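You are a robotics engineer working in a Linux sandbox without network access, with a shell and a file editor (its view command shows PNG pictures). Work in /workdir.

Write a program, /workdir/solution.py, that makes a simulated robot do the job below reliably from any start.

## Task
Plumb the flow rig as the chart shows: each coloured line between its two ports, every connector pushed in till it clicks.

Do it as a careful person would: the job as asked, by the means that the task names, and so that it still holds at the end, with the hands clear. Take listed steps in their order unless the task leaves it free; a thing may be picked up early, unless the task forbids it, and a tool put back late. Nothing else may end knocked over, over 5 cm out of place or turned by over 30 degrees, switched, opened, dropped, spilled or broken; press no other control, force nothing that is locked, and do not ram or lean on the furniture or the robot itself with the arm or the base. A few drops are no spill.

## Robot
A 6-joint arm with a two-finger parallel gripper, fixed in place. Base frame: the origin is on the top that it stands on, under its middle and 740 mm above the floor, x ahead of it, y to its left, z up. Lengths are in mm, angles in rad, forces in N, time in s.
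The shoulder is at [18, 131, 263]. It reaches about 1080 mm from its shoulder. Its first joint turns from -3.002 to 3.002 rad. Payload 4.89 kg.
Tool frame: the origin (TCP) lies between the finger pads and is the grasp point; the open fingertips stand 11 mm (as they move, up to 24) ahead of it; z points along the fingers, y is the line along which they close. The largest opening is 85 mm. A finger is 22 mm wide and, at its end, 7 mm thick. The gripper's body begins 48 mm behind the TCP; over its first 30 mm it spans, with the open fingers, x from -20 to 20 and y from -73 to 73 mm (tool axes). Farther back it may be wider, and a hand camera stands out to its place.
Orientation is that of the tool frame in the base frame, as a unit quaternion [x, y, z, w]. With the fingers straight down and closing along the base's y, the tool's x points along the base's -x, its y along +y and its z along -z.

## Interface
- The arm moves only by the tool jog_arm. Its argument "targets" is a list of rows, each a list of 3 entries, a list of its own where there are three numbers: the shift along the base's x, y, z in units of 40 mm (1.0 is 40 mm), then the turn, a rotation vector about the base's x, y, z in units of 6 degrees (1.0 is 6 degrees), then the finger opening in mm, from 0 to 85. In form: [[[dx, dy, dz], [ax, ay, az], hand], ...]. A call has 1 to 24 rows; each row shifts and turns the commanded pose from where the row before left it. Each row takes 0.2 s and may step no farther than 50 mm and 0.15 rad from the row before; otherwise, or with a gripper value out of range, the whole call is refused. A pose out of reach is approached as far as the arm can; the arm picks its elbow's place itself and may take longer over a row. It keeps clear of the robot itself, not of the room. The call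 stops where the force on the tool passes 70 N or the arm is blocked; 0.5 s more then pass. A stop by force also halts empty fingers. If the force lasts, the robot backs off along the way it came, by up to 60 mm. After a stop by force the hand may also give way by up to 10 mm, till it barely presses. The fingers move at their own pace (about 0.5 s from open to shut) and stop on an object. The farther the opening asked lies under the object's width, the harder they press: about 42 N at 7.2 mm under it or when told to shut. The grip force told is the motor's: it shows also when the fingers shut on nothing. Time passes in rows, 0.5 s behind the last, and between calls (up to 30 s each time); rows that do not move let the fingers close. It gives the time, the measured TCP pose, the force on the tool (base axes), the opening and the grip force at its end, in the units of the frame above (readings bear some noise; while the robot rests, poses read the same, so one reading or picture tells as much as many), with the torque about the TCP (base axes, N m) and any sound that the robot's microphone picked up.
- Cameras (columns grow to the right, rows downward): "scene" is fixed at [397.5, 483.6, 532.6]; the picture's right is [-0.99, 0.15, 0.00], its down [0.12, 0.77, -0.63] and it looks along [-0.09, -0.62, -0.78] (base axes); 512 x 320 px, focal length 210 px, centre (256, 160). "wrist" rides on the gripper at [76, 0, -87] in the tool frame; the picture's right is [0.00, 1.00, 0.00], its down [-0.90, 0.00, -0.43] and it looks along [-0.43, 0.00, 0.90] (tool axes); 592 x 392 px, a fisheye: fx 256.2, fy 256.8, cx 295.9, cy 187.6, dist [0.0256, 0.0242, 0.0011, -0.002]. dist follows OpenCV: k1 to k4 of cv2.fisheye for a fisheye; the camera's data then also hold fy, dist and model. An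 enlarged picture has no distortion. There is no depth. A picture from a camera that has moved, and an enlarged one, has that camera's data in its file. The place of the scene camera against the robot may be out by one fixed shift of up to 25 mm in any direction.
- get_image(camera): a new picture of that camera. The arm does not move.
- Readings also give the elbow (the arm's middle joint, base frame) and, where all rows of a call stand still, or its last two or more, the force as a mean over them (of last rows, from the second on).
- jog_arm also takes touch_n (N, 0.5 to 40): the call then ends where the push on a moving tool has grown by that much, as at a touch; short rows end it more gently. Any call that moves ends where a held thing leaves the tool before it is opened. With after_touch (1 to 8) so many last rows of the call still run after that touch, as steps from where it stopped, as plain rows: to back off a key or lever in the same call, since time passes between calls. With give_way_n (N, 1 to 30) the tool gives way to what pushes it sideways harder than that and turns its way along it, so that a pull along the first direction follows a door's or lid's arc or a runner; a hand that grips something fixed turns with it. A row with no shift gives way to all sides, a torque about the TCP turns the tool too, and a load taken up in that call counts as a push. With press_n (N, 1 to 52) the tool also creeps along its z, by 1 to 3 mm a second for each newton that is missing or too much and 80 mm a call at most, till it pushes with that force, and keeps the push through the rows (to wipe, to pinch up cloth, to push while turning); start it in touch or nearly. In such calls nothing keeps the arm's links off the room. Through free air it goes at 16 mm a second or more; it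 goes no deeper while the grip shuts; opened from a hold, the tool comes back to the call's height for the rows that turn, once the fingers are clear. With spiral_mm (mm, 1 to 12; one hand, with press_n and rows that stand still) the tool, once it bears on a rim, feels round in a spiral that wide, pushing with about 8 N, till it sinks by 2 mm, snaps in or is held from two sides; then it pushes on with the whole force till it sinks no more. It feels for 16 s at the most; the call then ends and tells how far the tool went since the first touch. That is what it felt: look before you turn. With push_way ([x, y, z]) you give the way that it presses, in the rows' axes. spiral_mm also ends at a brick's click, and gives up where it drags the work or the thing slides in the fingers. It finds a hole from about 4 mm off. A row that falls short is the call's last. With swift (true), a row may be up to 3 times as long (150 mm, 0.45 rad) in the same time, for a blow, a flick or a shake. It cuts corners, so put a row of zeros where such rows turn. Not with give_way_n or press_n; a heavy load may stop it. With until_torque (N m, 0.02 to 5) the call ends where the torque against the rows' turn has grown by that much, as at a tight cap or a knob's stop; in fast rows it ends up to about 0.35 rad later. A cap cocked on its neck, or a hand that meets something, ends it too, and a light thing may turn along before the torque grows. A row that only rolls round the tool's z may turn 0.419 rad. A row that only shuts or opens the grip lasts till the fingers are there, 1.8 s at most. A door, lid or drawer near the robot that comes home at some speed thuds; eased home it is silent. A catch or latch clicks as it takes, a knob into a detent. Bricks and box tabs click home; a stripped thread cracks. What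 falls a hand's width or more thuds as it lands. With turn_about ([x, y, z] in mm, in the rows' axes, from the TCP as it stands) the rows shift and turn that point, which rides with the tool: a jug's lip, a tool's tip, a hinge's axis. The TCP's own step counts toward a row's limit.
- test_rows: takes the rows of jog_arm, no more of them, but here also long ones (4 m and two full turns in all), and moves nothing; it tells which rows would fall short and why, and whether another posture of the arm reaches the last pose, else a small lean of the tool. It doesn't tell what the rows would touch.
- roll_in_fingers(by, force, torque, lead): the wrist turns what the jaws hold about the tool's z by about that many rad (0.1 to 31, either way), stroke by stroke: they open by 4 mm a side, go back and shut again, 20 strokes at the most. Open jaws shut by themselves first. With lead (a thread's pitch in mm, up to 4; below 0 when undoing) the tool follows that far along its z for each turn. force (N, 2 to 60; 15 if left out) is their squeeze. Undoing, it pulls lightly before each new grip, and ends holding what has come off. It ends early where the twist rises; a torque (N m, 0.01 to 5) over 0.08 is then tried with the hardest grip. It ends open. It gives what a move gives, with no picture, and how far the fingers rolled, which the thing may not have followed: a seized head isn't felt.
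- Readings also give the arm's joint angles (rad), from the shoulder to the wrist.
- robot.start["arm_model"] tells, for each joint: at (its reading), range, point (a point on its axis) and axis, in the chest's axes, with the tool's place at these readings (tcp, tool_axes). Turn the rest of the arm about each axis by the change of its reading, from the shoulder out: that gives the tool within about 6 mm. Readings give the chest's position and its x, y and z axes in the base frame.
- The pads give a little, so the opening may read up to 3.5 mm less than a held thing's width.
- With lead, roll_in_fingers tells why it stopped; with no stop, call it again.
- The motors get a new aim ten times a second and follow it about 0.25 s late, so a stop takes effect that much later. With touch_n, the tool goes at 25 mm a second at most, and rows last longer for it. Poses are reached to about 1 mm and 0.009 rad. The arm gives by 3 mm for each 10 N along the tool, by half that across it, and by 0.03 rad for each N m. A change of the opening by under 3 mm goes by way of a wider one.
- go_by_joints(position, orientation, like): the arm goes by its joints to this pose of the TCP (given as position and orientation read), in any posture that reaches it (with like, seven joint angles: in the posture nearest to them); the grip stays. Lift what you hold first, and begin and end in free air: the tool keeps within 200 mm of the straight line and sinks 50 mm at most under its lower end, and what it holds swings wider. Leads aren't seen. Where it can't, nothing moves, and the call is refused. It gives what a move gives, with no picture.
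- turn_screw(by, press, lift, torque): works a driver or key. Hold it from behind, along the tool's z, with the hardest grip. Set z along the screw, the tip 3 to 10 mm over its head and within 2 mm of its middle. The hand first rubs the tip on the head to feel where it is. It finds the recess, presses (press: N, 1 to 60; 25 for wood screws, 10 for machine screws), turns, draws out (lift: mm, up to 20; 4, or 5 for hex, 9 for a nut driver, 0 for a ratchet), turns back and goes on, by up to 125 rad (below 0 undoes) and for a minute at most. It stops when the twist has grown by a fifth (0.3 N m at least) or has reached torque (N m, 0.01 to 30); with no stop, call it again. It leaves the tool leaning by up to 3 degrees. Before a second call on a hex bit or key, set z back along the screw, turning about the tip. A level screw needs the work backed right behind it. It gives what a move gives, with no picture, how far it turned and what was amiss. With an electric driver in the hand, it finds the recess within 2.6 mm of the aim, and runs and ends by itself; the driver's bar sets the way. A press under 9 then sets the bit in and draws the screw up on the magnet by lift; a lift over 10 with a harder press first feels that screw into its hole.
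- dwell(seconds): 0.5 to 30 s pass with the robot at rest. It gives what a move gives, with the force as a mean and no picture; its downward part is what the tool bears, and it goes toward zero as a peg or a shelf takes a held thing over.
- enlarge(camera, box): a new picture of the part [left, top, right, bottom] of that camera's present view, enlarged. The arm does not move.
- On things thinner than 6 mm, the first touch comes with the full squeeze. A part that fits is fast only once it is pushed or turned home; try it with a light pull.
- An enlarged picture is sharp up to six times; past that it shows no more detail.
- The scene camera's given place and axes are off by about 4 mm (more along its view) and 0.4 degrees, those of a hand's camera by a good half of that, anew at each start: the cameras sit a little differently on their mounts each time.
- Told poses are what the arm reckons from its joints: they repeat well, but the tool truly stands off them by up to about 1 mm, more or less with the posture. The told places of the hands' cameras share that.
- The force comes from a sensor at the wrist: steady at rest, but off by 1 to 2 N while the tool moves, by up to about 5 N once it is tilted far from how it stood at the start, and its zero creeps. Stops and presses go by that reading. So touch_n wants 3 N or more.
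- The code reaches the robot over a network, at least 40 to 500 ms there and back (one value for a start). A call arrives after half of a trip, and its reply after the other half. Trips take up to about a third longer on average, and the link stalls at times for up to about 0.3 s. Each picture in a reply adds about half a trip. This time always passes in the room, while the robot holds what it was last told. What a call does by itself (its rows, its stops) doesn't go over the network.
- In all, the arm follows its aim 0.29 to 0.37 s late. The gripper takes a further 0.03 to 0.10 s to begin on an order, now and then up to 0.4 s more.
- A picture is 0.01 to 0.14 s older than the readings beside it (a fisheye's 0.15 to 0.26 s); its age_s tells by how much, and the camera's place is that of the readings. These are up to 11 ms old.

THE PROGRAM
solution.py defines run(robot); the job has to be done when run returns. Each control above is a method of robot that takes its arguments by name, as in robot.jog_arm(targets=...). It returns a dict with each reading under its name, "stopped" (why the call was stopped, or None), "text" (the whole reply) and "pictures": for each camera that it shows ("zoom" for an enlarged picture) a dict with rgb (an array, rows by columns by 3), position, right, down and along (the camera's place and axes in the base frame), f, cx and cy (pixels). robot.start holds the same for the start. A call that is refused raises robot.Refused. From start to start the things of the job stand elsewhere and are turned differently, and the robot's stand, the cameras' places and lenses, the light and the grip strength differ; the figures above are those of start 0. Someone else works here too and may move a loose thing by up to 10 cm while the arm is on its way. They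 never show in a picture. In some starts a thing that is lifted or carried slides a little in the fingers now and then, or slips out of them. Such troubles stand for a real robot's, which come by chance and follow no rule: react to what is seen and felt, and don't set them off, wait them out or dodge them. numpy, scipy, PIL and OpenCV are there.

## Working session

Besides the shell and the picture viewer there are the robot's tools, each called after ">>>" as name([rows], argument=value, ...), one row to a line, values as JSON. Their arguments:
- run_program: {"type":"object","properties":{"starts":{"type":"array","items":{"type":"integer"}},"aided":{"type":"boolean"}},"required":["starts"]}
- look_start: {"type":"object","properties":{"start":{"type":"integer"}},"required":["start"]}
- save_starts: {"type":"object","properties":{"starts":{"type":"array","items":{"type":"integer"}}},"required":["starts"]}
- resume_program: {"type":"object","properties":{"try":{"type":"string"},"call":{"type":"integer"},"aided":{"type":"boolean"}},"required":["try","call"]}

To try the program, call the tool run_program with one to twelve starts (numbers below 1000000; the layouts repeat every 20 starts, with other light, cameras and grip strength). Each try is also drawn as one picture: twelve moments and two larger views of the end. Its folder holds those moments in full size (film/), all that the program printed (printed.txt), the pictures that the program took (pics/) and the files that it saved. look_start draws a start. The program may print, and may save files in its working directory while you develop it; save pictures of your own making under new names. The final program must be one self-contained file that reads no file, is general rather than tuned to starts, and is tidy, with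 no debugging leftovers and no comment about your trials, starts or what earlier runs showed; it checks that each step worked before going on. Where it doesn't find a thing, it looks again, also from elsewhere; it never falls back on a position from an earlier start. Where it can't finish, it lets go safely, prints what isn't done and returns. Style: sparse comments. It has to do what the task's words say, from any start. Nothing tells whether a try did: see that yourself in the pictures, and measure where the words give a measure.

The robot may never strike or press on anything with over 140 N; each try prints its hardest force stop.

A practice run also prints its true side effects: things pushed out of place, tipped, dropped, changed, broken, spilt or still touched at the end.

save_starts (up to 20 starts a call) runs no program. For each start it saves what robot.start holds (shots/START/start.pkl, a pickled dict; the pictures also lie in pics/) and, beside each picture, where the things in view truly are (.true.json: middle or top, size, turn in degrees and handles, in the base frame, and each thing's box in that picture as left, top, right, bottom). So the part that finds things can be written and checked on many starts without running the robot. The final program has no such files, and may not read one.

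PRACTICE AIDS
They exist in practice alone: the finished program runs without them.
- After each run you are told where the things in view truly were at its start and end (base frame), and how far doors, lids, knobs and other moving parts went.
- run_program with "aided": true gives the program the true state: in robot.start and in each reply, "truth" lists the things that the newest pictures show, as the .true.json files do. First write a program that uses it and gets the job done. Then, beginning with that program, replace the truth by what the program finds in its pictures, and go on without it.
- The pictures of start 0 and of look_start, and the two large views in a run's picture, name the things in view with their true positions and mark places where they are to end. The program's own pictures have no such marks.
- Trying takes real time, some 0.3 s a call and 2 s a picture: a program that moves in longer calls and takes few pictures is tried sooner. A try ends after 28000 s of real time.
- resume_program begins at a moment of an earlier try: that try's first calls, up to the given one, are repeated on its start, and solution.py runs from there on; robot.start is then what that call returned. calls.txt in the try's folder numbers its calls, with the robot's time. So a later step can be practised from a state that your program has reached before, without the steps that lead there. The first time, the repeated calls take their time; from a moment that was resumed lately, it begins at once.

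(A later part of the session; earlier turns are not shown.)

```bash
cd /workdir; ls; ls src dev runs | head -100; cat dev/mk.sh; cat src/a_geo.py
```

```text
dev
pics
runs
shots
solution.py
src
start0
dev:
a.png
base.py
lib.py
m.py
m_scene_0.png
m_scene_10.png
m_wrist_0.png
m_wrist_10.png
mk.sh
mm.py
mont.py
q.pkl
t1.py
t2.py
t3.py
t4.py
t5.py
t6.py
t7.py
x_survey.py

runs:
002_start10
003_start10
004_start10
005_start10
006_start10
007_start10
008_start10
009_start0
009_start1
009_start2
009_start3
009_start4
009_start5
009_start6
009_start7
009_start8
009_start9

src:
a_geo.py
b_see.py
c_rig.py
#!/bin/bash
cd /workdir; cat src/*.py > dev/lib.py; cat src/*.py $@ > solution.py; python3 -c "import ast;ast.parse(open('solution.py').read())"
"""Plumbs the flow rig: reads the chart, then clicks each connector into its port."""
import cv2
import numpy as np
from scipy.ndimage import map_coordinates
from scipy.spatial.transform import Rotation

EX, EY, EZ = np.eye(3)

# The hand, in the tool frame.
CAMERA_AT = np.array([75.6, 0.0, -87.4])
CAMERA_AXES = np.array([[0, 1, 0], [-0.9026, 0, -0.4305], [-0.4305, 0, 0.9026]]).T
PAD_HALF, TIP_OPEN, TIP_SHUT = 11.0, 11.0, 24.0

# A connector, measured along its axis from the front of its coloured body.
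BODY_R, BODY_LEN, BOOT_LEN, NOSE_LEN, TUBE_R = 6.0, 24.0, 8.0, 9.0, 2.0
RING_RADII = (8.0, 8.75)
HUES = {"red": 0.0, "blue": 127.0, "green": 208.0, "yellow": 277.0}


class Trouble(Exception):
    """A step did not work."""


def unit(v):
    v = np.asarray(v, float)
    return v / (np.linalg.norm(v, axis=-1, keepdims=True) + 1e-12)


def turn(rotvec):
    return Rotation.from_rotvec(rotvec).as_matrix()


def rotvec(matrix):
    return Rotation.from_matrix(matrix).as_rotvec()


def wrap(angle):
    return (angle + np.pi) % (2 * np.pi) - np.pi


def axes_along(direction):
    """Axes whose x is the direction and whose y is level."""
    x = unit(direction)
    y = unit(np.cross(EZ, x))
    return np.column_stack([x, y, np.cross(x, y)])


def hand_axes(forward, tilt=0.0, roll=0.0):
    """Fingers down, the camera behind them, the fingertips leaning forward by tilt."""
    return axes_along(forward) @ turn(EX * roll) @ turn(EY * (np.pi - tilt))


def heading(axes):
    return np.arctan2(axes[1, 1], axes[0, 1])


class View:
    """A picture and the camera that took it."""

    def __init__(self, picture, frame, mount):
        self.rgb = picture["rgb"].astype(np.float32)
        self.f, self.centre = picture["f"], np.array([picture["cx"], picture["cy"]])
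        told = np.column_stack([picture[k] for k in ("right", "down", "along")])
        axes = turn(rotvec(frame[1].T @ told @ CAMERA_AXES.T))
        at = (np.asarray(picture["position"]) - frame[0]) @ frame[1] - axes @ CAMERA_AT
        self.tool = at, axes
        self.eye, self.axes = at + axes @ mount[0], axes @ mount[1]
        grey = self.rgb.mean(2)
        self.white = np.median(self.rgb[grey >= np.median(grey)], axis=0)

    def project(self, points):
        d = (points - self.eye) @ self.axes
        return self.centre + self.f * d[..., :2] / np.maximum(d[..., 2:], 1e-3)

    def ray(self, pixels):
        d = (np.asarray(pixels, float) - self.centre) / self.f
        return unit(np.concatenate([d, np.ones_like(d[..., :1])], -1) @ self.axes.T)

    def scale(self, point):
        return self.f / ((point - self.eye) @ self.axes[:, 2])

    def shows(self, pixels, margin=1):
        high, wide = self.rgb.shape[:2]
        x, y = pixels[..., 0], pixels[..., 1]
        return (x > margin) & (y > margin) & (x < wide - 1 - margin) & (y < high - 1 - margin)

    def resample(self, points):
        """White-balanced colours at a grid of points, and where the picture has them."""
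        pixels = self.project(points).astype(np.float32)
        return cv2.remap(self.rgb / self.white.astype(np.float32), pixels, None, cv2.INTER_LINEAR), self.shows(pixels)

    def darkness(self):
        return 1 - (self.rgb / self.white).mean(2)

    def colourfulness(self, colour):
        r, g, b = np.moveaxis(self.rgb / self.white, 2, 0)
        return {"red": r - (g + b) / 2, "green": g - 0.7 * r - 0.3 * b,
                "blue": b - 0.7 * r - 0.3 * g, "yellow": (r + g) / 2 - b}[colour]


def tints(balanced):
    """For each line colour, how strongly each pixel has it: 0.3 on a tube, 0.8 or more on a connector."""
    log = np.log(balanced + 0.03)
    a, b = log[..., 0] - log[..., 1], log[..., 2] - log[..., 1]
    strength = np.hypot(a, b) * (balanced.max(-1) > 0.2)
    hue = np.arctan2(b, a)
    return {c: strength * (abs(wrap(hue - np.radians(h))) < 0.42) for c, h in HUES.items()}


def edge_offsets(signal, pixels, normals, reach):
    """How far along each normal the signal falls most steeply, and how steeply."""
    steps = np.arange(-reach - 0.5, reach + 0.6, 0.5)
    spots = pixels[:, None] + normals[:, None] * steps[:, None]
    fall = -np.diff(map_coordinates(signal, [spots[..., 1], spots[..., 0]], order=1, mode="nearest"), axis=1) * 2
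    steps = (steps[1:] + steps[:-1]) / 2
    best = (fall * (1 - 0.5 * (steps / (reach + 1)) ** 2)).argmax(1)
    peak = fall[np.arange(len(best)), best]
    mass = np.clip(fall - 0.5 * peak[:, None], 0, None) * (abs(steps - steps[best, None]) < 3)
    return (mass * steps).sum(1) / (mass.sum(1) + 1e-9), peak


def best_shift(signal, pixels, normals, reach):
    """The shift of a whole outline that lays it on the most edges."""
    down, right = np.gradient(cv2.GaussianBlur(signal, (0, 0), max(1.0, reach / 30)))
    steps = np.linspace(-reach, reach, 61)
    shifts = np.stack(np.meshgrid(steps, steps), -1).reshape(-1, 2)
    spots = np.clip(np.round(pixels[:, None] + shifts).astype(int), 0, np.array(signal.shape[::-1]) - 1)
    fall = -right[spots[..., 1], spots[..., 0]] * normals[:, :1] - down[spots[..., 1], spots[..., 0]] * normals[:, 1:]
    return shifts[(np.sign(fall) * np.sqrt(abs(fall))).sum(0).argmax()]


def track(pose, spread, views, signals, outline, search, reaches):
    """Moves a rigid model till its outline lies on falling edges of the signals.

    Returns its pose and the share of the outline that fits. search and reaches are in mm;
    spread is how uncertain the given pose is, along and about its own axes.
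    """
    signals = [cv2.GaussianBlur(s.astype(np.float32), (0, 0), 0.8) for s in signals]
    spread, x = np.asarray(spread, float), np.zeros(6)

    def place(x):
        return pose[0] + pose[1] @ (x * spread)[:3], pose[1] @ turn((x * spread)[3:])

    def misfit(x):
        at, axes = place(x)
        return np.concatenate([np.sum((v.project(at + m @ axes.T) - p) * n, 1) for v, m, p, n in marks])

    for stage, reach in enumerate(reaches):
        at, axes = place(x)
        marks, peaks = [], []
        for view, signal in zip(views, signals):
            model, normals = outline(view, at, axes)
            pixels = view.project(at + model @ axes.T)
            keep = view.shows(pixels, 3)
            if keep.sum() < 6:
                continue
            model, normals, pixels = model[keep], normals[keep], pixels[keep]
            scale = view.scale(at + axes @ model.mean(0))
            if stage == 0 and search:
                pixels = pixels + best_shift(signal, pixels, normals, search * scale)
            offsets, peak = edge_offsets(signal, pixels, normals, max(2.0, reach * scale))
            marks.append((view, model, pixels + normals * offsets[:, None], normals))
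            peaks.append(peak)
        if not marks:
            return pose, 0.0
        peaks = np.concatenate(peaks)
        clear = np.clip(peaks / max(np.percentile(peaks, 70), 0.02), 0, 1) ** 2
        for give in ((30, 8, 2, 1) if stage < len(reaches) - 2 else (2, 1, 0.6)):
            miss = misfit(x)
            slope = np.column_stack([(misfit(x + 1e-3 * e) - miss) / 1e-3 for e in np.eye(6)])
            weight = clear / (1 + (miss / give) ** 2)
            x = x - np.linalg.solve(slope.T @ (slope * weight[:, None]) + np.eye(6), slope.T @ (miss * weight) + x)
    return place(x), float(np.mean((abs(misfit(x)) < 1.2) & (clear > 0.03)))


def image_normals(view, points, tangents, outward):
    pixels = view.project(points)
    along = view.project(points + 0.1 * tangents) - pixels
    normals = unit(along[:, ::-1] * [-1, 1])
    return normals * np.sign(np.sum(normals * (view.project(points + 0.1 * outward) - pixels), 1))[:, None]


def finger_outline(view, at, axes):
    """Edges of the open fingers against the bench, from the camera's place on the hand."""
    edges = [((11, 44.3, TIP_OPEN - 2.8), (11, 48, TIP_OPEN - 2.8), EZ, 6),
             ((7, 42.65, TIP_OPEN), (-5, 42.65, TIP_OPEN), -EY, 10),
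             ((-11, 42.9, TIP_OPEN - 6), (-11, 42.9, TIP_OPEN - 18), -EY, 12)]
    side = np.array([1, np.sign(view.rgb.shape[1] / 2 - view.centre[0]), 1])
    model = np.vstack([np.linspace(a, b, n) for a, b, _, n in edges]) * side - CAMERA_AT
    tangents = np.vstack([np.tile(unit(np.subtract(b, a)), (n, 1)) for a, b, _, n in edges]) * side
    outward = np.vstack([np.tile(o, (n, 1)) for _, _, o, n in edges]) * side
    return model, image_normals(view, at + model @ axes.T, tangents @ axes.T, outward @ axes.T)


def ring_outline(view, at, axes, half_width=np.inf):
    """Both edges of the ring printed round a port, whose face is the model's xz plane."""
    angles = np.arange(0, 2 * np.pi, 0.13)
    radial = np.column_stack([np.cos(angles), 0 * angles, np.sin(angles)])
    model = np.vstack([radial * r for r in RING_RADII])
    outward = np.vstack([-radial, radial]) @ axes.T
    points = at + model @ axes.T
    normals = image_normals(view, points, np.cross(outward, axes[:, 1]), outward)
    keep = abs((points - view.tool[0]) @ view.tool[1][:, 1]) < half_width
    return model[keep], normals[keep]


def circle(along, radius, angles):
    return np.column_stack([np.full(len(angles), along), radius * np.cos(angles), radius * np.sin(angles)])


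def connector_outline(view, at, axes):
    """The silhouette of a connector's body, and the edge between its boot and its tube."""
    angles = np.arange(0, 2 * np.pi, 0.1)
    rims = np.vstack([circle(0, BODY_R, angles), circle(1 - BODY_LEN, BODY_R, angles),
                      circle(-BODY_LEN, BODY_R - 1, angles)])
    pixels = view.project(at + rims @ axes.T)
    hull = cv2.convexHull(pixels.astype(np.float32), returnPoints=False)[:, 0]
    hull = np.append(hull, hull[0])
    run = np.append(0, np.cumsum(np.linalg.norm(np.diff(pixels[hull], axis=0), axis=1)))
    stops = np.linspace(0, run[-1], 80, endpoint=False)
    model = np.column_stack([np.interp(stops, run, rims[hull, k]) for k in range(3)])
    points = view.project(at + model @ axes.T)
    normals = unit((np.roll(points, 1, 0) - np.roll(points, -1, 0))[:, ::-1] * [-1, 1])
    normals *= np.sign(np.sum(normals * (points - points.mean(0)), 1))[:, None]
    eye = (view.eye - at) @ axes
    across = unit(np.cross(EX, eye))
    keep = (model[:, 0] > -BODY_LEN / 2) | (abs(model @ across) > 4.4)
    boot = circle(-BODY_LEN - BOOT_LEN, TUBE_R + 0.1, np.arctan2(eye[2], eye[1]) + np.linspace(-0.6, 0.6, 5))
    back = unit(view.project(at - 40 * axes[:, 0]) - view.project(at))
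    return np.vstack([model[keep], boot]), np.vstack([normals[keep], np.tile(back, (len(boot), 1))])


class Arm:
    """Moves and looks in a frame of our choosing."""

    def __init__(self, robot):
        self.robot, self.reading, self.model = robot, robot.start, robot.start["arm_model"]
        self.chest = np.array(robot.start["chest position"]), np.array(robot.start["chest axes"]).T
        self.lens = robot.start["pictures"]["wrist"]
        self.frame = np.zeros(3), np.eye(3)
        self.mount = CAMERA_AT, CAMERA_AXES
        self.grip = 85.0

    @property
    def at(self):
        return (np.array(self.reading["position"]) - self.frame[0]) @ self.frame[1]

    @property
    def axes(self):
        return self.frame[1].T @ Rotation.from_quat(self.reading["orientation"]).as_matrix()

    @property
    def force(self):
        return np.array(self.reading.get("mean force", self.reading["contact_force"])) @ self.frame[1]

    @property
    def gap(self):
        return self.reading["finger_gap"]

    def reframe(self, at, axes):
        self.frame = self.frame[0] + self.frame[1] @ at, self.frame[1] @ axes

    def joints_for(self, at, axes):
        """Joint angles for a pose in the arm's present posture, or None if that is out of easy reach."""
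        chest_at, chest_axes = self.chest
        goal = (self.frame[0] + self.frame[1] @ at - chest_at) @ chest_axes
        goal_axes = chest_axes.T @ self.frame[1] @ axes
        m = self.model
        q = np.array(m["at"])
        shoulder, tcp = np.array(m["point"][0]), np.array(m["tcp"])
        swing = wrap(np.arctan2(*(goal - shoulder)[1::-1]) - np.arctan2(*(tcp - shoulder)[1::-1]))
        q[0] += swing
        q[-1] += wrap(swing - heading(goal_axes) + heading(np.array(m["tool_axes"]).T))
        for _ in range(40):
            spin, shift, pivots, hinges = np.eye(3), np.zeros(3), [], []
            for point, axis, change in zip(np.array(m["point"]), np.array(m["axis"]), q - m["at"]):
                pivots.append(spin @ point + shift)
                hinges.append(spin @ axis)
                spin = spin @ turn(axis * change)
                shift = pivots[-1] - spin @ point
            tip = spin @ tcp + shift
            miss = np.append((goal - tip) / 300, rotvec(goal_axes @ (spin @ np.array(m["tool_axes"]).T).T))
            if np.linalg.norm(miss) < 1e-3:
                q[-1] = wrap(q[-1])
                low, high = np.array(m["range"]).T
                inside = np.all((low == high) | ((q > low + 0.04) & (q < high - 0.04)))
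                return q if inside and q[3] > 0.22 else None
            slope = np.vstack([np.cross(hinges, tip - np.array(pivots)).T / 300, np.transpose(hinges)])
            step = slope.T @ np.linalg.solve(slope @ slope.T + 1e-4 * np.eye(6), miss)
            q += step / max(1.0, abs(step).max() / 0.3)
        return None

    def jog(self, steps, **options):
        """Runs (shift, turn) steps; returns the reason if they were stopped."""
        rows = [[list(self.frame[1] @ shift / 40), list(np.degrees(self.frame[1] @ spin) / 6), self.grip]
                for shift, spin in steps]
        calls = int(np.ceil(len(rows) / 24))
        for k in range(calls):
            part = rows[k * len(rows) // calls:(k + 1) * len(rows) // calls]
            self.reading = self.robot.jog_arm(targets=part, **options)
            if self.reading["stopped"]:
                break
        return self.reading["stopped"]

    def nudge(self, shift, rows=1, rest=2, **options):
        still = np.zeros(3)
        return self.jog([(np.asarray(shift, float) / rows, still)] * rows + [(still, still)] * rest, **options)

        self.grip = float(opening)
        self.nudge(np.zeros(3))

    def move(self, *stops, axes=None, pace=45.0, grip=None):
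        """Goes through places, or (place, axes) pairs, turning the way that the wrist allows."""
        self.grip = self.grip if grip is None else float(grip)
        at, now, wrist = self.at, self.axes, self.reading["joint angles"][-1]
        steps = []
        for stop in stops:
            goal, goal_axes = stop if isinstance(stop, tuple) else (stop, now if axes is None else axes)
            goal = np.asarray(goal, float)
            yaw = wrap(heading(goal_axes) - heading(now))
            joints = self.joints_for(goal, goal_axes)
            if joints is not None:
                yaw += 2 * np.pi * np.round((wrist - joints[-1] - yaw) / (2 * np.pi))
                wrist = joints[-1]
            lean = rotvec(turn(-yaw * EZ) @ goal_axes @ now.T)
            count = int(np.ceil(max(np.linalg.norm(goal - at) / pace, np.hypot(yaw, np.linalg.norm(lean)) / 0.13, 1)))
            spins = [turn(EZ * yaw * s) @ turn(lean * s) for s in np.linspace(0, 1, count + 1)]
            steps += [((goal - at) / count, rotvec(b @ a.T)) for a, b in zip(spins, spins[1:])]
            at, now = goal, goal_axes
        stopped = self.jog(steps + [(np.zeros(3), np.zeros(3))] * 2)
        if stopped or np.linalg.norm(self.at - at) > 12:
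            raise Trouble(f"the arm did not get to its goal ({stopped})")

    def tile(self, box):
        picture = self.robot.enlarge(camera="wrist", box=[int(round(b)) for b in box])["pictures"]["zoom"]
        return View(picture, self.frame, self.mount)

    def look_at(self, point, radius):
        """An enlarged picture of a ball round the point."""
        d = ((point - self.at) @ self.axes - self.mount[0]) @ self.mount[1]
        angle = np.arctan2(np.hypot(d[0], d[1]), d[2])
        bent = angle * (1 + sum(k * angle ** (2 * i + 2) for i, k in enumerate(self.lens["dist"])))
        middle = np.array([self.lens["cx"], self.lens["cy"]]) + self.lens["f"] * bent * unit(d[:2])
        half = np.clip(self.lens["f"] * radius / np.linalg.norm(d), 48, 190)
        middle = np.clip(middle, half, np.array(self.lens["rgb"].shape[1::-1]) - half)
        return self.tile([*(middle - half), *(middle + half)])

    def calibrate(self):
        """Finds from the open fingers how the camera sits on its mount."""
        self.mount = CAMERA_AT, CAMERA_AXES
        views = [self.look_at(self.at + self.axes @ [0, side * 45, 0], 24) for side in (-1, 1)]
        at, axes = views[0].tool
        (seen_at, seen_axes), fit = track((at + axes @ CAMERA_AT, axes), [3, 3, 3, 0.004, 0.004, 0.004], views,
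                                          [v.darkness() for v in views], finger_outline, 7, (0.7, 0.5, 0.3, 0.3))
        back = seen_axes.T @ axes
        shift = seen_axes.T @ (at + axes @ CAMERA_AT - seen_at)
        if fit < 0.8 or np.linalg.norm(shift) > 12:
            return False
        self.mount = CAMERA_AT + shift, back @ CAMERA_AXES
        return True
```

```bash
cd /workdir; cat src/b_see.py; cat src/c_rig.py; cat dev/x_survey.py
```

```text
class Connector:
    """at is the middle of its body's front; the nose points along the x of axes."""

    def __init__(self, colour, at, axes, score=1.0):
        self.colour, self.at, self.axes, self.score = colour, at, axes, score

    @property
    def nose(self):
        return self.axes[:, 0]

    @property
    def middle(self):
        return self.at - self.nose * BODY_LEN / 2

    def refined(self, views, spread, search):
        (at, axes), fit = track((self.at, self.axes), spread, views, [v.colourfulness(self.colour) for v in views],
                                connector_outline, search, (2.5, 1.5, 1.0, 0.5, 0.35))
        return Connector(self.colour, at, axes_along(axes[:, 0]), fit)


def disc(diameter):
    size = int(round(diameter)) | 1
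    return cv2.getStructuringElement(cv2.MORPH_ELLIPSE, (size, size))


class BenchMap:
    """What the views show at a height over the bench, at a pixel a millimetre."""

    def __init__(self, views, low, high, height=5.0):
        self.views, self.low = views, np.array(low, float)
        x, y = np.meshgrid(np.arange(low[0], high[0]), np.arange(low[1], high[1]))
        self.points = np.dstack([x, y, np.full(x.shape, height)]).astype(np.float32)
        self.image, sharpest = np.ones(x.shape + (3,), np.float32), np.zeros(x.shape)
        for view in views:
            colours, shown = view.resample(self.points)
            detail = shown * view.f * (view.eye[2] / np.linalg.norm(self.points - view.eye, axis=2)) ** 2
            detail *= np.where(cv2.erode((colours.max(2) > 0.3).astype(np.uint8), disc(3)), 1, 0.01)
            better = detail > sharpest
            self.image[better], sharpest[better] = colours[better], detail[better]
        self.seen = sharpest > 0
        self.tints = tints(cv2.GaussianBlur(self.image, (0, 0), 0.6))

    def sample(self, layer, points, outside=0.0):
        cells = points[..., :2] - self.low
        return map_coordinates(layer, [cells[..., 1], cells[..., 0]], order=1, cval=outside)

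    def lines(self, without=None):
        return sum((t > 0.2) for c, t in self.tints.items() if c != without).astype(np.float32).clip(0, 1)

    def connectors(self, colour, where=True):
        """Connectors of a colour, the clearest first."""
        tint = self.tints[colour] * where
        solid = np.clip((tint - 0.45) / 0.25, 0, 1).astype(np.float32)
        pale = np.clip((tint - 0.12) / 0.1, 0, 1).astype(np.float32)
        crossed = self.lines(without=colour)
        body = np.array([(s, w) for s in np.arange(-10, 11, 2.5) for w in (-4, 0, 4)])
        boot = np.array([(s, w) for s in (-15, -17, -19) for w in (-1, 1)])
        tube = np.array([(s, 0) for s in (-23, -26, -29)])
        around = np.array([(s, w) for s in (-9, -3, 3, 9) for w in (-9.5, 9.5)] + [(17, -4), (17, 0), (17, 4), (20, 0)]
                          + [(-20, -6), (-20, 6), (-28, 0)])
        angles = np.arange(0, 2 * np.pi, np.pi / 18)
        spins = np.array([[np.cos(angles), np.sin(angles)], [-np.sin(angles), np.cos(angles)]]).transpose(2, 0, 1)
        shifts = np.stack(np.meshgrid(*[np.arange(-10, 11, 2.0)] * 2), -1).reshape(-1, 1, 1, 2)
        cores = cv2.morphologyEx((solid > 0.5).astype(np.uint8), cv2.MORPH_OPEN, disc(5))
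        count, labels, stats, _ = cv2.connectedComponentsWithStats(cores)
        filled, found = np.maximum(solid, 0.6 * crossed), []
        for k in np.argsort(-stats[:, 4]):
            if k == 0 or not 45 < stats[k, 4] < 1300:
                continue
            left = np.argwhere(labels == k)[:, ::-1] + self.low
            for _ in range(2):
                seed = left[np.linalg.norm(left - left.mean(0), axis=1).argmin()]

                def mean(layer, shape):
                    return self.sample(layer, seed + shifts + shape @ spins).mean(-1)

                score = (0.55 * (mean(solid, body) + mean(filled, body)) / 2 + 0.3 * mean(filled, boot)
                         + 0.15 * mean(np.maximum(pale, 0.6 * crossed), tube) - 0.8 * mean(solid, around))
                i, j = np.unravel_index(score.argmax(), score.shape)
                middle, nose = np.append(seed + shifts[i, 0, 0], BODY_R), np.append(spins[j, 0], 0)
                found.append(Connector(colour, middle + nose * BODY_LEN / 2, axes_along(nose), score[i, j]))
                left = left[np.any(abs((left - middle[:2]) @ spins[j].T + [4, 0]) > [20, 9], axis=1)]
                if len(left) < 90:
                    break
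        kept = []
        for c in sorted(found, key=lambda c: -c.score):
            if c.score > 0.5 and all(np.linalg.norm(c.middle - k.middle) > 11 for k in kept):
                kept.append(c)
        return kept


def ring_guesses(view):
    """Where the rings with a hole in the middle are, by their size in the picture."""
    grey = view.rgb.mean(2)
    shade = grey / (cv2.morphologyEx(cv2.GaussianBlur(grey, (0, 0), 1), cv2.MORPH_CLOSE, np.ones((25, 25))) + 1)
    contours, tree = cv2.findContours((shade < 0.84).astype(np.uint8), cv2.RETR_TREE, cv2.CHAIN_APPROX_NONE)
    guesses = []
    for contour, (_, _, child, _) in zip(contours, tree[0] if contours else []):
        if len(contour) < 40 or child < 0 or tree[0][child][2] < 0 or len(contours[child]) < 30:
            continue
        middle, size, _ = cv2.fitEllipse(contour)
        if abs(cv2.contourArea(contour) / (np.pi / 4 * size[0] * size[1]) - 1) > 0.06:
            continue
        if shade[int(round(middle[1])), int(round(middle[0]))] > 0.7:
            continue
        ray = view.ray(middle)
        rims = [cv2.convexHull(c)[:, 0] for c in (contour, contours[child])]
        widths = [np.arccos((view.ray(r) @ view.ray(r).T).min()) for r in rims]
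        guesses.append(view.eye + ray * 2 * sum(RING_RADII) / sum(widths))
    return guesses


def ports_in(views):
    """The ports that at least two of the views show from different places."""
    sightings = []
    for view in views:
        for guess in ring_guesses(view):
            ray = unit(guess - view.eye)
            sightings.append((guess, view.eye, ray, np.eye(3) - np.outer(ray, ray)))
    pairs = []
    for i, a in enumerate(sightings):
        for b in sightings[:i]:
            if a[2] @ b[2] < 0.985:
                point = np.linalg.solve(a[3] + b[3], a[3] @ a[1] + b[3] @ b[1])
                slack = max(np.linalg.norm(point - s[0]) / np.linalg.norm(point - s[1]) for s in (a, b))
                if slack < 0.06 and np.linalg.norm(a[3] @ (point - a[1])) < 1.5:
                    pairs.append(point)
    ports = []
    while pairs:
        near = np.linalg.norm(np.array(pairs) - pairs[0], axis=1) < 20
        ports.append(np.median(np.array(pairs)[near], axis=0))
        pairs = [p for p, n in zip(pairs, near) if not n]
    return np.array(ports).reshape(-1, 3)


def chart_dots(view, above):
    """The chart's port dots along the rig's x, as (place, colour); None unless they form a full row."""
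    high, wide = view.rgb.shape[:2]
    rays = view.ray(np.dstack(np.meshgrid(np.arange(wide), np.arange(high))))
    over_rig = (rays[..., 1] < -0.2) & (view.eye[2] - rays[..., 2] * (view.eye[1] + 45) / rays[..., 1].clip(None, -0.2) > above)
    dots = []
    for colour, tint in tints(cv2.GaussianBlur(view.rgb, (0, 0), 0.7) / view.white).items():
        ink = ((tint > 0.55) & over_rig).astype(np.uint8)
        count, labels, stats, _ = cv2.connectedComponentsWithStats(ink)
        depth = cv2.distanceTransform(ink, cv2.DIST_L2, 5)
        for k in range(1, count):
            own = depth * (labels == k)
            if stats[k, 4] < 60 or own.max() > 0.04 * view.f or stats[k, 4] < 6 * own.max() ** 2:
                own *= 0
            depth[labels == k] = own[labels == k]
        for _ in range(2):
            y, x = np.unravel_index(depth.argmax(), depth.shape)
            dots.append((x, y, depth[y, x], colour))
            cv2.circle(depth, (int(x), int(y)), int(3 * depth[y, x]) + 2, 0, -1)
    spots, sizes = np.array([d[:2] for d in dots], float), np.array([d[2] for d in dots])
    off_row = abs((spots - spots.mean(0)) @ np.linalg.svd(spots - spots.mean(0))[2][1])
    if sizes.min() < max(2.5, 0.55 * sizes.max()) or off_row.max() > sizes.mean():
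        return None
    rays = view.ray(spots)
    return sorted(zip(rays[:, 0] / -rays[:, 1], [d[3] for d in dots]))


def grouping(places):
    """Which gaps in a row of ports lie between modules."""
    gaps = np.diff(places)
    return list(gaps > 1.4 * gaps.min())


SAFE_HEIGHT = 460.0
RIG_TOP = 175.0


def wide_look(arm):
    """Three enlarged pictures of all that the camera sees past the fingers."""
    return [arm.tile([left, 0, left + 230, 230]) for left in (10, 181, 352)]


def find_lines(arm):
    """Looks round from high up for the loose lines; the frame is put on them, its y toward their tails."""
    start = arm.at
    arm.move([*start[:2], max(start[2], SAFE_HEIGHT)], grip=85)
    for swing in (0, 0.6, -0.6, 1.2, -1.2):
        out = turn(EZ * swing) @ unit(start * [1, 1, 0])
        spot = out * (420 if swing else np.hypot(*start[:2])) + EZ * SAFE_HEIGHT
        for tilt in (0.12, -0.3):
            if arm.joints_for(spot, hand_axes(out, tilt)) is None:
                continue
            arm.move(spot, axes=hand_axes(out, tilt))
            bench = BenchMap(wide_look(arm), spot[:2] - 760, spot[:2] + 760)
            seen = [c for colour in HUES for c in bench.connectors(colour) if c.score > 0.65]
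            groups = [[b for b in seen if np.linalg.norm(a.at - b.at) < 450 and a.nose @ b.nose > 0.3] for a in seen]
            group = max(groups, key=len, default=[])
            if len(group) >= 4 and len({c.colour for c in group}) >= 3:
                ahead = unit(sum(c.nose for c in group))
                arm.reframe(np.mean([c.at for c in group], 0) * [1, 1, 0], axes_along(np.cross(EZ, ahead)))
                return
    raise Trouble("the lines were not found")


def calibrate_camera(arm):
    for place in ([0, 90, 200], [-70, 60, 170], [60, 130, 170]):
        arm.move(place, axes=hand_axes(-EY), grip=85)
        if arm.calibrate():
            return
    raise Trouble("the fingers were not seen clearly")


def find_ports(arm):
    """Returns the ports in their order; the frame is put at the foot of the first, its y out of their faces."""
    views = []
    for x, y, z in ((-110, 30, 180), (90, 30, 180), (-10, 0, 200), (-220, 20, 170), (170, 10, 190), (0, 100, 220)):
        axes = hand_axes(-EY, 0.7)
        if arm.joints_for(np.array([x, y, z]), axes) is None:
            continue
        arm.move([x, y, z], axes=axes)
        views += [arm.tile([left, 50, left + 170, 220]) for left in (70, 164, 258, 352)]
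        ports = ports_in(views)
        if len(ports) < 2 * len(HUES):
            continue
        along = np.linalg.svd(ports[:, :2] - ports[:, :2].mean(0))[2][0]
        axes = axes_along(np.append(along * np.sign(along[0]), 0))
        local = ports @ axes
        if len(ports) == 2 * len(HUES) and abs(local - np.median(local, 0))[:, 1:].max() < 4:
            origin = np.array([local[:, 0].min(), np.median(local[:, 1]), 0])
            arm.reframe(axes @ origin, axes)
            return [np.array([x, 0, np.median(local[:, 2])]) for x in np.sort(local[:, 0]) - origin[0]]
    raise Trouble("the row of ports was not found")


def read_chart(arm, ports):
    """The line colour of each port."""
    middle = (ports[0][0] + ports[-1][0]) / 2
    for x, y, z in ((0, 70, 400), (-70, 40, 380), (70, 110, 420), (-20, 160, 400)):
        arm.move([middle + x, y, z], axes=hand_axes(-EY, 0.85))
        dots = chart_dots(arm.tile([140, 20, 452, 260]), RIG_TOP)
        if dots and grouping([d[0] for d in dots]) == grouping([p[0] for p in ports]):
            return [d[1] for d in dots]
    raise Trouble("the chart could not be read")

def run(robot):
    import time,pickle
    np.set_printoptions(suppress=True,precision=1,linewidth=200)
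    arm=Arm(robot);t=time.process_time()
    find_lines(arm); print('lines',arm.frame[0],np.degrees(heading(arm.frame[1]))-90,time.process_time()-t)
    arm.move([0,90,SAFE_HEIGHT],axes=hand_axes(-EY))
    calibrate_camera(arm); print('mount',arm.mount[0]-CAMERA_AT,np.degrees(rotvec(arm.mount[1]@CAMERA_AXES.T))*10)
    ports=find_ports(arm); print('rig',arm.frame[0],round(np.degrees(heading(arm.frame[1]))-90,2),np.array(ports)[:,0],ports[0][2].round(2))
    print(read_chart(arm,ports),time.process_time()-t)
    pickle.dump((arm.frame,arm.mount,ports),open('state.pkl','wb'))
```

```bash
cd /workdir; python3 - <<'E'
import re
s=open('src/b_see.py').read()
s=s.replace("if a[2] @ b[2] < 0.985:","if a[2] @ b[2] < 0.985 and np.linalg.norm(a[1] - b[1]) > 20:")
open('src/b_see.py','w').write(s)
E
dev/mk.sh dev/x_survey.py
```

```text
(no output)
```

>>> run_program(starts=[0,2,5,10])

```text
start 0: the program ran to its end; ended at 34 s after 26 calls; force stops 0; side effects: none; picture: runs/010_start0/film.png
truly, at the start (base frame, mm): blue line middle [795.0, 48.0, 4.0]; blue luer connector middle [774.0, -52.0, 6.0], turned 157.0 degrees; blue luer connector middle [733.0, -34.0, 6.0], turned 154.0 degrees; red line middle [509.0, 23.0, 3.0]; red luer connector middle [577.0, -55.0, 6.0], turned -151.0 degrees; red luer connector middle [538.0, -76.0, 6.0], turned -151.0 degrees; yellow line middle [849.0, 24.0, 3.0]; yellow luer connector middle [869.0, -78.0, 6.0], turned 179.0 degrees; yellow luer connector middle [824.0, -76.0, 6.0], turned 176.0 degrees; green line middle [682.0, 53.0, 3.0]; green luer connector middle [670.0, -49.0, 6.0], turned 161.0 degrees; green luer connector middle [628.0, -35.0, 6.0], turned 161.0 degrees
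truly, at the end (base frame, mm): blue line middle [795.0, 48.0, 4.0]; blue luer connector middle [774.0, -52.0, 6.0], turned 157.0 degrees; blue luer connector middle [733.0, -34.0, 6.0], turned 154.0 degrees; red line middle [509.0, 23.0, 3.0]; red luer connector middle [577.0, -55.0, 6.0], turned -151.0 degrees; red luer connector middle [538.0, -76.0, 6.0], turned -151.0 degrees; yellow line middle [849.0, 24.0, 3.0]; yellow luer connector middle [869.0, -78.0, 6.0], turned 179.0 degrees; yellow luer connector middle [824.0, -76.0, 6.0], turned 176.0 degrees; green line middle [682.0, 53.0, 3.0]; green luer connector middle [670.0, -49.0, 6.0], turned 161.0 degrees; green luer connector middle [628.0, -35.0, 6.0], turned 161.0 degrees; plumbing chart middle [811.0, -387.0, 193.0], turned 177.0 degrees
lines [681.7 -77.1   0. ] 5.0 2.889589138
mount [ 0.4 -1.2 -3.9] [-0.2 -0.3 -0.5]
rig [ 475.3 -137.7    0. ] -0.26 [  0.  104.4 154.3 249.4 299.5 349.5 444.8 495.2] 44.25
['green', 'green', 'yellow', 'yellow', 'red', 'blue', 'red', 'blue'] 4.240821292

start 2: the program crashed; ended at 33 s after 39 calls; force stops 0; side effects: none; picture: runs/010_start2/film.png
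truly, at the start (base frame, mm): blue line middle [209.0, 607.0, 3.0]; blue luer connector middle [296.0, 554.0, 6.0], turned -134.0 degrees; blue luer connector middle [265.0, 522.0, 6.0], turned -134.0 degrees; red line middle [43.0, 468.0, 3.0]; red luer connector middle [87.0, 375.0, 6.0], turned -166.0 degrees; red luer connector middle [45.0, 365.0, 6.0], turned -166.0 degrees; yellow line middle [192.0, 691.0, 3.0]; yellow luer connector middle [292.0, 665.0, 6.0], turned -117.0 degrees; yellow luer connector middle [272.0, 626.0, 6.0], turned -117.0 degrees; green line middle [128.0, 577.0, 3.0]; green luer connector middle [168.0, 482.0, 6.0], turned -170.0 degrees; green luer connector middle [124.0, 474.0, 6.0], turned -170.0 degrees; plumbing chart middle [427.0, 261.0, 193.0], turned -137.0 degrees
truly, at the end (base frame, mm): blue line middle [209.0, 607.0, 3.0]; blue luer connector middle [296.0, 554.0, 6.0], turned -134.0 degrees; blue luer connector middle [265.0, 522.0, 6.0], turned -134.0 degrees; red line middle [43.0, 468.0, 3.0]; yellow line middle [192.0, 691.0, 3.0]; yellow luer connector middle [292.0, 665.0, 6.0], turned -117.0 degrees; yellow luer connector middle [272.0, 626.0, 6.0], turned -117.0 degrees; green line middle [128.0, 577.0, 3.0]; green luer connector middle [168.0, 482.0, 6.0], turned -170.0 degrees; green luer connector middle [124.0, 474.0, 6.0], turned -170.0 degrees; plumbing chart middle [427.0, 260.0, 193.0], turned -136.0 degrees
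lines [387.8 368.1   0. ] 52.130818294898006 3.5598704860000003
mount [-0.2 -1.5 -2.8] [-0.1 -0.4  0.1]
Traceback (most recent call last):
  File "solution.py", line 610, in run
    ports=find_ports(arm); print('rig',arm.frame[0],round(np.degrees(heading(arm.frame[1]))-90,2),np.array(ports)[:,0],ports[0][2].round(2))
  File "solution.py", line 590, in find_ports
    raise Trouble("the row of ports was not found")
<run_path>.Trouble: the row of ports was not found

start 5: the program ran to its end; ended at 35 s after 37 calls; force stops 0; side effects: none; picture: runs/010_start5/film.png
truly, at the start (base frame, mm): blue line middle [160.0, 555.0, 3.0]; blue luer connector middle [252.0, 509.0, 6.0], turned -129.0 degrees; blue luer connector middle [224.0, 475.0, 6.0], turned -129.0 degrees; red line middle [-42.0, 503.0, 3.0]; red luer connector middle [52.0, 461.0, 6.0], turned -127.0 degrees; red luer connector middle [26.0, 425.0, 6.0], turned -126.0 degrees; yellow line middle [273.0, 645.0, 3.0]; yellow luer connector middle [375.0, 628.0, 6.0], turned -112.0 degrees; yellow luer connector middle [358.0, 587.0, 6.0], turned -112.0 degrees; green line middle [77.0, 445.0, 3.0]; green luer connector middle [178.0, 425.0, 6.0], turned -113.0 degrees; green luer connector middle [161.0, 385.0, 6.0], turned -113.0 degrees
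truly, at the end (base frame, mm): blue line middle [160.0, 555.0, 3.0]; blue luer connector middle [252.0, 509.0, 6.0], turned -129.0 degrees; blue luer connector middle [224.0, 475.0, 6.0], turned -129.0 degrees; red line middle [-42.0, 503.0, 3.0]; red luer connector middle [52.0, 461.0, 6.0], turned -127.0 degrees; red luer connector middle [26.0, 425.0, 6.0], turned -126.0 degrees; yellow line middle [273.0, 645.0, 3.0]; yellow luer connector middle [375.0, 628.0, 6.0], turned -112.0 degrees; yellow luer connector middle [358.0, 587.0, 6.0], turned -112.0 degrees; green line middle [77.0, 445.0, 3.0]; green luer connector middle [178.0, 425.0, 6.0], turned -113.0 degrees; green luer connector middle [161.0, 385.0, 6.0], turned -113.0 degrees
lines [213.3 479.2   0. ] 59.99999999999997 3.391831648
mount [ 0.5 -1.5  1.5] [-0.1  0.1  0.7]
rig [ 80.1 236.4   0. ] 44.92 [  0.  104.9 154.9 249.9 300.  350.1 445.3 495.3] 45.18
['green', 'green', 'yellow', 'yellow', 'red', 'blue', 'red', 'blue'] 5.840326085

start 10: the program crashed; ended at 15 s after 10 calls; force stops 0; side effects: none; picture: runs/010_start10/film.png
truly, at the start (base frame, mm): blue line middle [785.0, 85.0, 3.0]; blue luer connector middle [803.0, -16.0, 6.0], turned 178.0 degrees; blue luer connector middle [759.0, -14.0, 6.0], turned 178.0 degrees; red line middle [553.0, 35.0, 3.0]; red luer connector middle [588.0, -62.0, 6.0], turned -173.0 degrees; red luer connector middle [544.0, -68.0, 6.0], turned -173.0 degrees; yellow line middle [923.0, 79.0, 3.0]; yellow luer connector middle [893.0, -20.0, 6.0], turned 151.0 degrees; yellow luer connector middle [855.0, 2.0, 6.0], turned 151.0 degrees; green line middle [696.0, 84.0, 3.0]; green luer connector middle [699.0, -19.0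, 6.0], turned 169.0 degrees; green luer connector middle [656.0, -11.0, 6.0], turned 169.0 degrees
truly, at the end (base frame, mm): blue line middle [785.0, 85.0, 3.0]; blue luer connector middle [803.0, -16.0, 6.0], turned 178.0 degrees; blue luer connector middle [759.0, -14.0, 6.0], turned 178.0 degrees; red line middle [553.0, 35.0, 3.0]; red luer connector middle [588.0, -62.0, 6.0], turned -173.0 degrees; red luer connector middle [544.0, -68.0, 6.0], turned -173.0 degrees; yellow line middle [923.0, 79.0, 3.0]; yellow luer connector middle [893.0, -20.0, 6.0], turned 151.0 degrees; yellow luer connector middle [855.0, 2.0, 6.0], turned 151.0 degrees; green line middle [696.0, 84.0, 3.0]; green luer connector middle [699.0, -19.0, 6.0], turned 169.0 degrees; green luer connector middle [656.0, -11.0, 6.0], turned 169.0 degrees
Traceback (most recent call last):
  File "solution.py", line 607, in run
    find_lines(arm); print('lines',arm.frame[0],np.degrees(heading(arm.frame[1]))-90,time.process_time()-t)
    ~~~~~~~~~~^^^^^
  File "solution.py", line 551, in find_lines
    arm.move(spot, axes=hand_axes(out, tilt))
    ~~~~~~~~^^^^^^^^^^^^^^^^^^^^^^^^^^^^^^^^^
  File "solution.py", line 333, in move
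    raise Trouble(f"the arm did not get to its goal ({stopped})")
<run_path>.Trouble: the arm did not get to its goal (None)
```

```bash
cd /workdir; cat runs/010_start10/calls.txt | cut -c1-400; ls runs/010_start10/pics runs/010_start2/pics; cat dev/m.py; cat runs/010_start2/calls.txt | cut -c1-200
```

```text
1 1.5 s jog_arm
2 3.6 s jog_arm
3 3.8 s enlarge
4 4.0 s enlarge
5 4.2 s enlarge
6 9.6 s jog_arm
7 9.8 s enlarge
8 10.0 s enlarge
9 10.2 s enlarge
10 14.9 s jog_arm
runs/010_start10/pics:
000_scene.json
000_scene.png
000_wrist.json
000_wrist.png
003_zoom.json
003_zoom.png
004_zoom.json
004_zoom.png
005_zoom.json
005_zoom.png
008_zoom.json
008_zoom.png
009_zoom.json
009_zoom.png
010_zoom.json
010_zoom.png

runs/010_start2/pics:
000_scene.json
000_scene.png
000_wrist.json
000_wrist.png
003_zoom.json
003_zoom.png
004_zoom.json
004_zoom.png
005_zoom.json
005_zoom.png
009_zoom.json
009_zoom.png
010_zoom.json
010_zoom.png
013_zoom.json
013_zoom.png
014_zoom.json
014_zoom.png
015_zoom.json
015_zoom.png
016_zoom.json
016_zoom.png
018_zoom.json
018_zoom.png
019_zoom.json
019_zoom.png
020_zoom.json
020_zoom.png
021_zoom.json
021_zoom.png
024_zoom.json
024_zoom.png
025_zoom.json
025_zoom.png
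026_zoom.json
026_zoom.png
027_zoom.json
027_zoom.png
029_zoom.json
029_zoom.png
030_zoom.json
030_zoom.png
031_zoom.json
031_zoom.png
032_zoom.json
032_zoom.png
035_zoom.json
035_zoom.png
036_zoom.json
036_zoom.png
037_zoom.json
037_zoom.png
038_zoom.json
038_zoom.png
040_zoom.json
040_zoom.png
041_zoom.json
041_zoom.png
042_zoom.json
042_zoom.png
043_zoom.json
043_zoom.png
import sys,cv2,numpy as np
# usage: m.py cols width files...
cols=int(sys.argv[1]);W=int(sys.argv[2]);fs=sys.argv[3:]
ims=[]
for f in fs:
    im=cv2.imread(f)
    im=cv2.resize(im,(W,int(W*im.shape[0]/im.shape[1])),interpolation=cv2.INTER_AREA if W<im.shape[1] else cv2.INTER_CUBIC)
    cv2.putText(im,f.split('/')[-1][:-4],(5,16),0,0.5,(0,0,255),1)
    ims.append(im)
rows=[]
for i in range(0,len(ims),cols):
    r=ims[i:i+cols];H=max(x.shape[0] for x in r)
    r=[np.pad(x,((0,H-x.shape[0]),(0,0),(0,0))) for x in r]
    while len(r)<cols:r.append(r[0]*0)
    rows.append(np.hstack(r))
cv2.imwrite('/workdir/dev/a.png',np.vstack(rows))
1 1.7 s jog_arm
2 4.0 s jog_arm
3 4.1 s enlarge
4 4.3 s enlarge
5 4.5 s enlarge
6 11.3 s jog_arm
7 13.6 s jog_arm
8 13.7 s enlarge
9 13.9 s enlarge
10 16.4 s jog_arm
11 16.5 s enlarge
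12 16.6 s enlarge
13 16.8 s enlarge
14 17.0 s enlarge
15 19.3 s jog_arm
16 19.4 s enlarge
17 19.6 s enlarge
18 19.8 s enlarge
19 20.0 s enlarge
20 21.9 s jog_arm
21 21.9 s enlarge
22 22.1 s enlarge
23 22.4 s enlarge
24 22.5 s enlarge
25 24.9 s jog_arm
26 25.0 s enlarge
27 25.2 s enlarge
28 25.4 s enlarge
29 25.6 s enlarge
30 28.9 s jog_arm
31 28.9 s enlarge
32 29.1 s enlarge
33 29.4 s enlarge
34 29.5 s enlarge
35 32.0 s jog_arm
36 32.1 s enlarge
37 32.3 s enlarge
38 32.5 s enlarge
39 32.7 s enlarge
```

View /workdir/runs/010_start10/film.png

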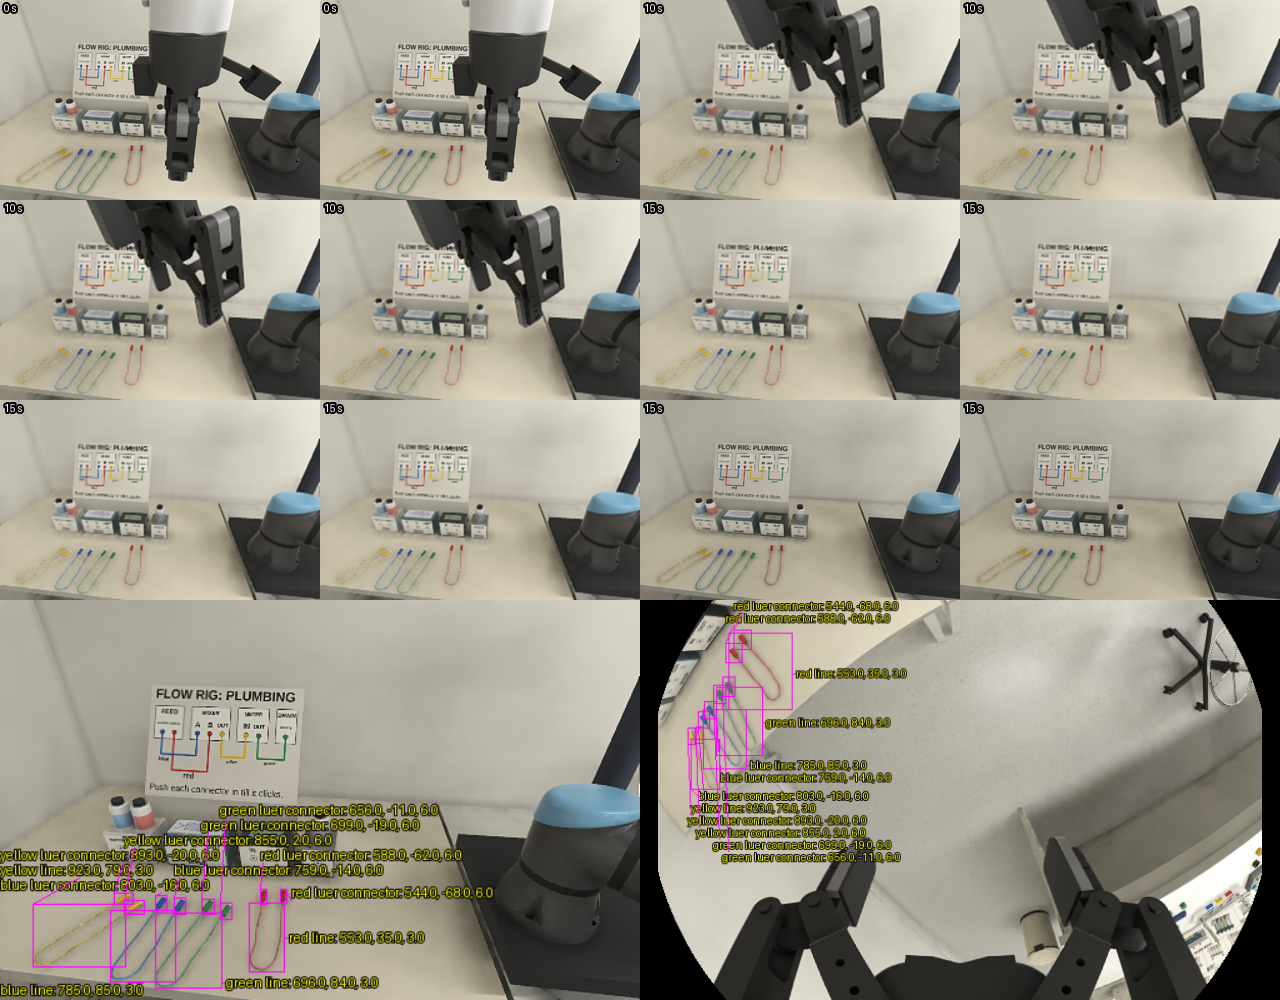

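```bash
cd /workdir; python3 dev/m.py 6 260 runs/010_start10/pics/0{03,04,05,08,09,10}_zoom.png runs/010_start2/pics/0{03,04,05,13,14,15,18,19,20,24,25,26}_zoom.png; cat runs/010_start10/pics/003_zoom.json
```

```text
{"position": [325.4, 233.4, 537.7], "right": [-0.5849, 0.8112, -0.0002], "down": [0.6859, 0.4946, 0.5337], "along": [0.433, 0.312, -0.8457], "f": 245.7, "cx": 526.8, "cy": 526.8, "age_s": 0.179}
```

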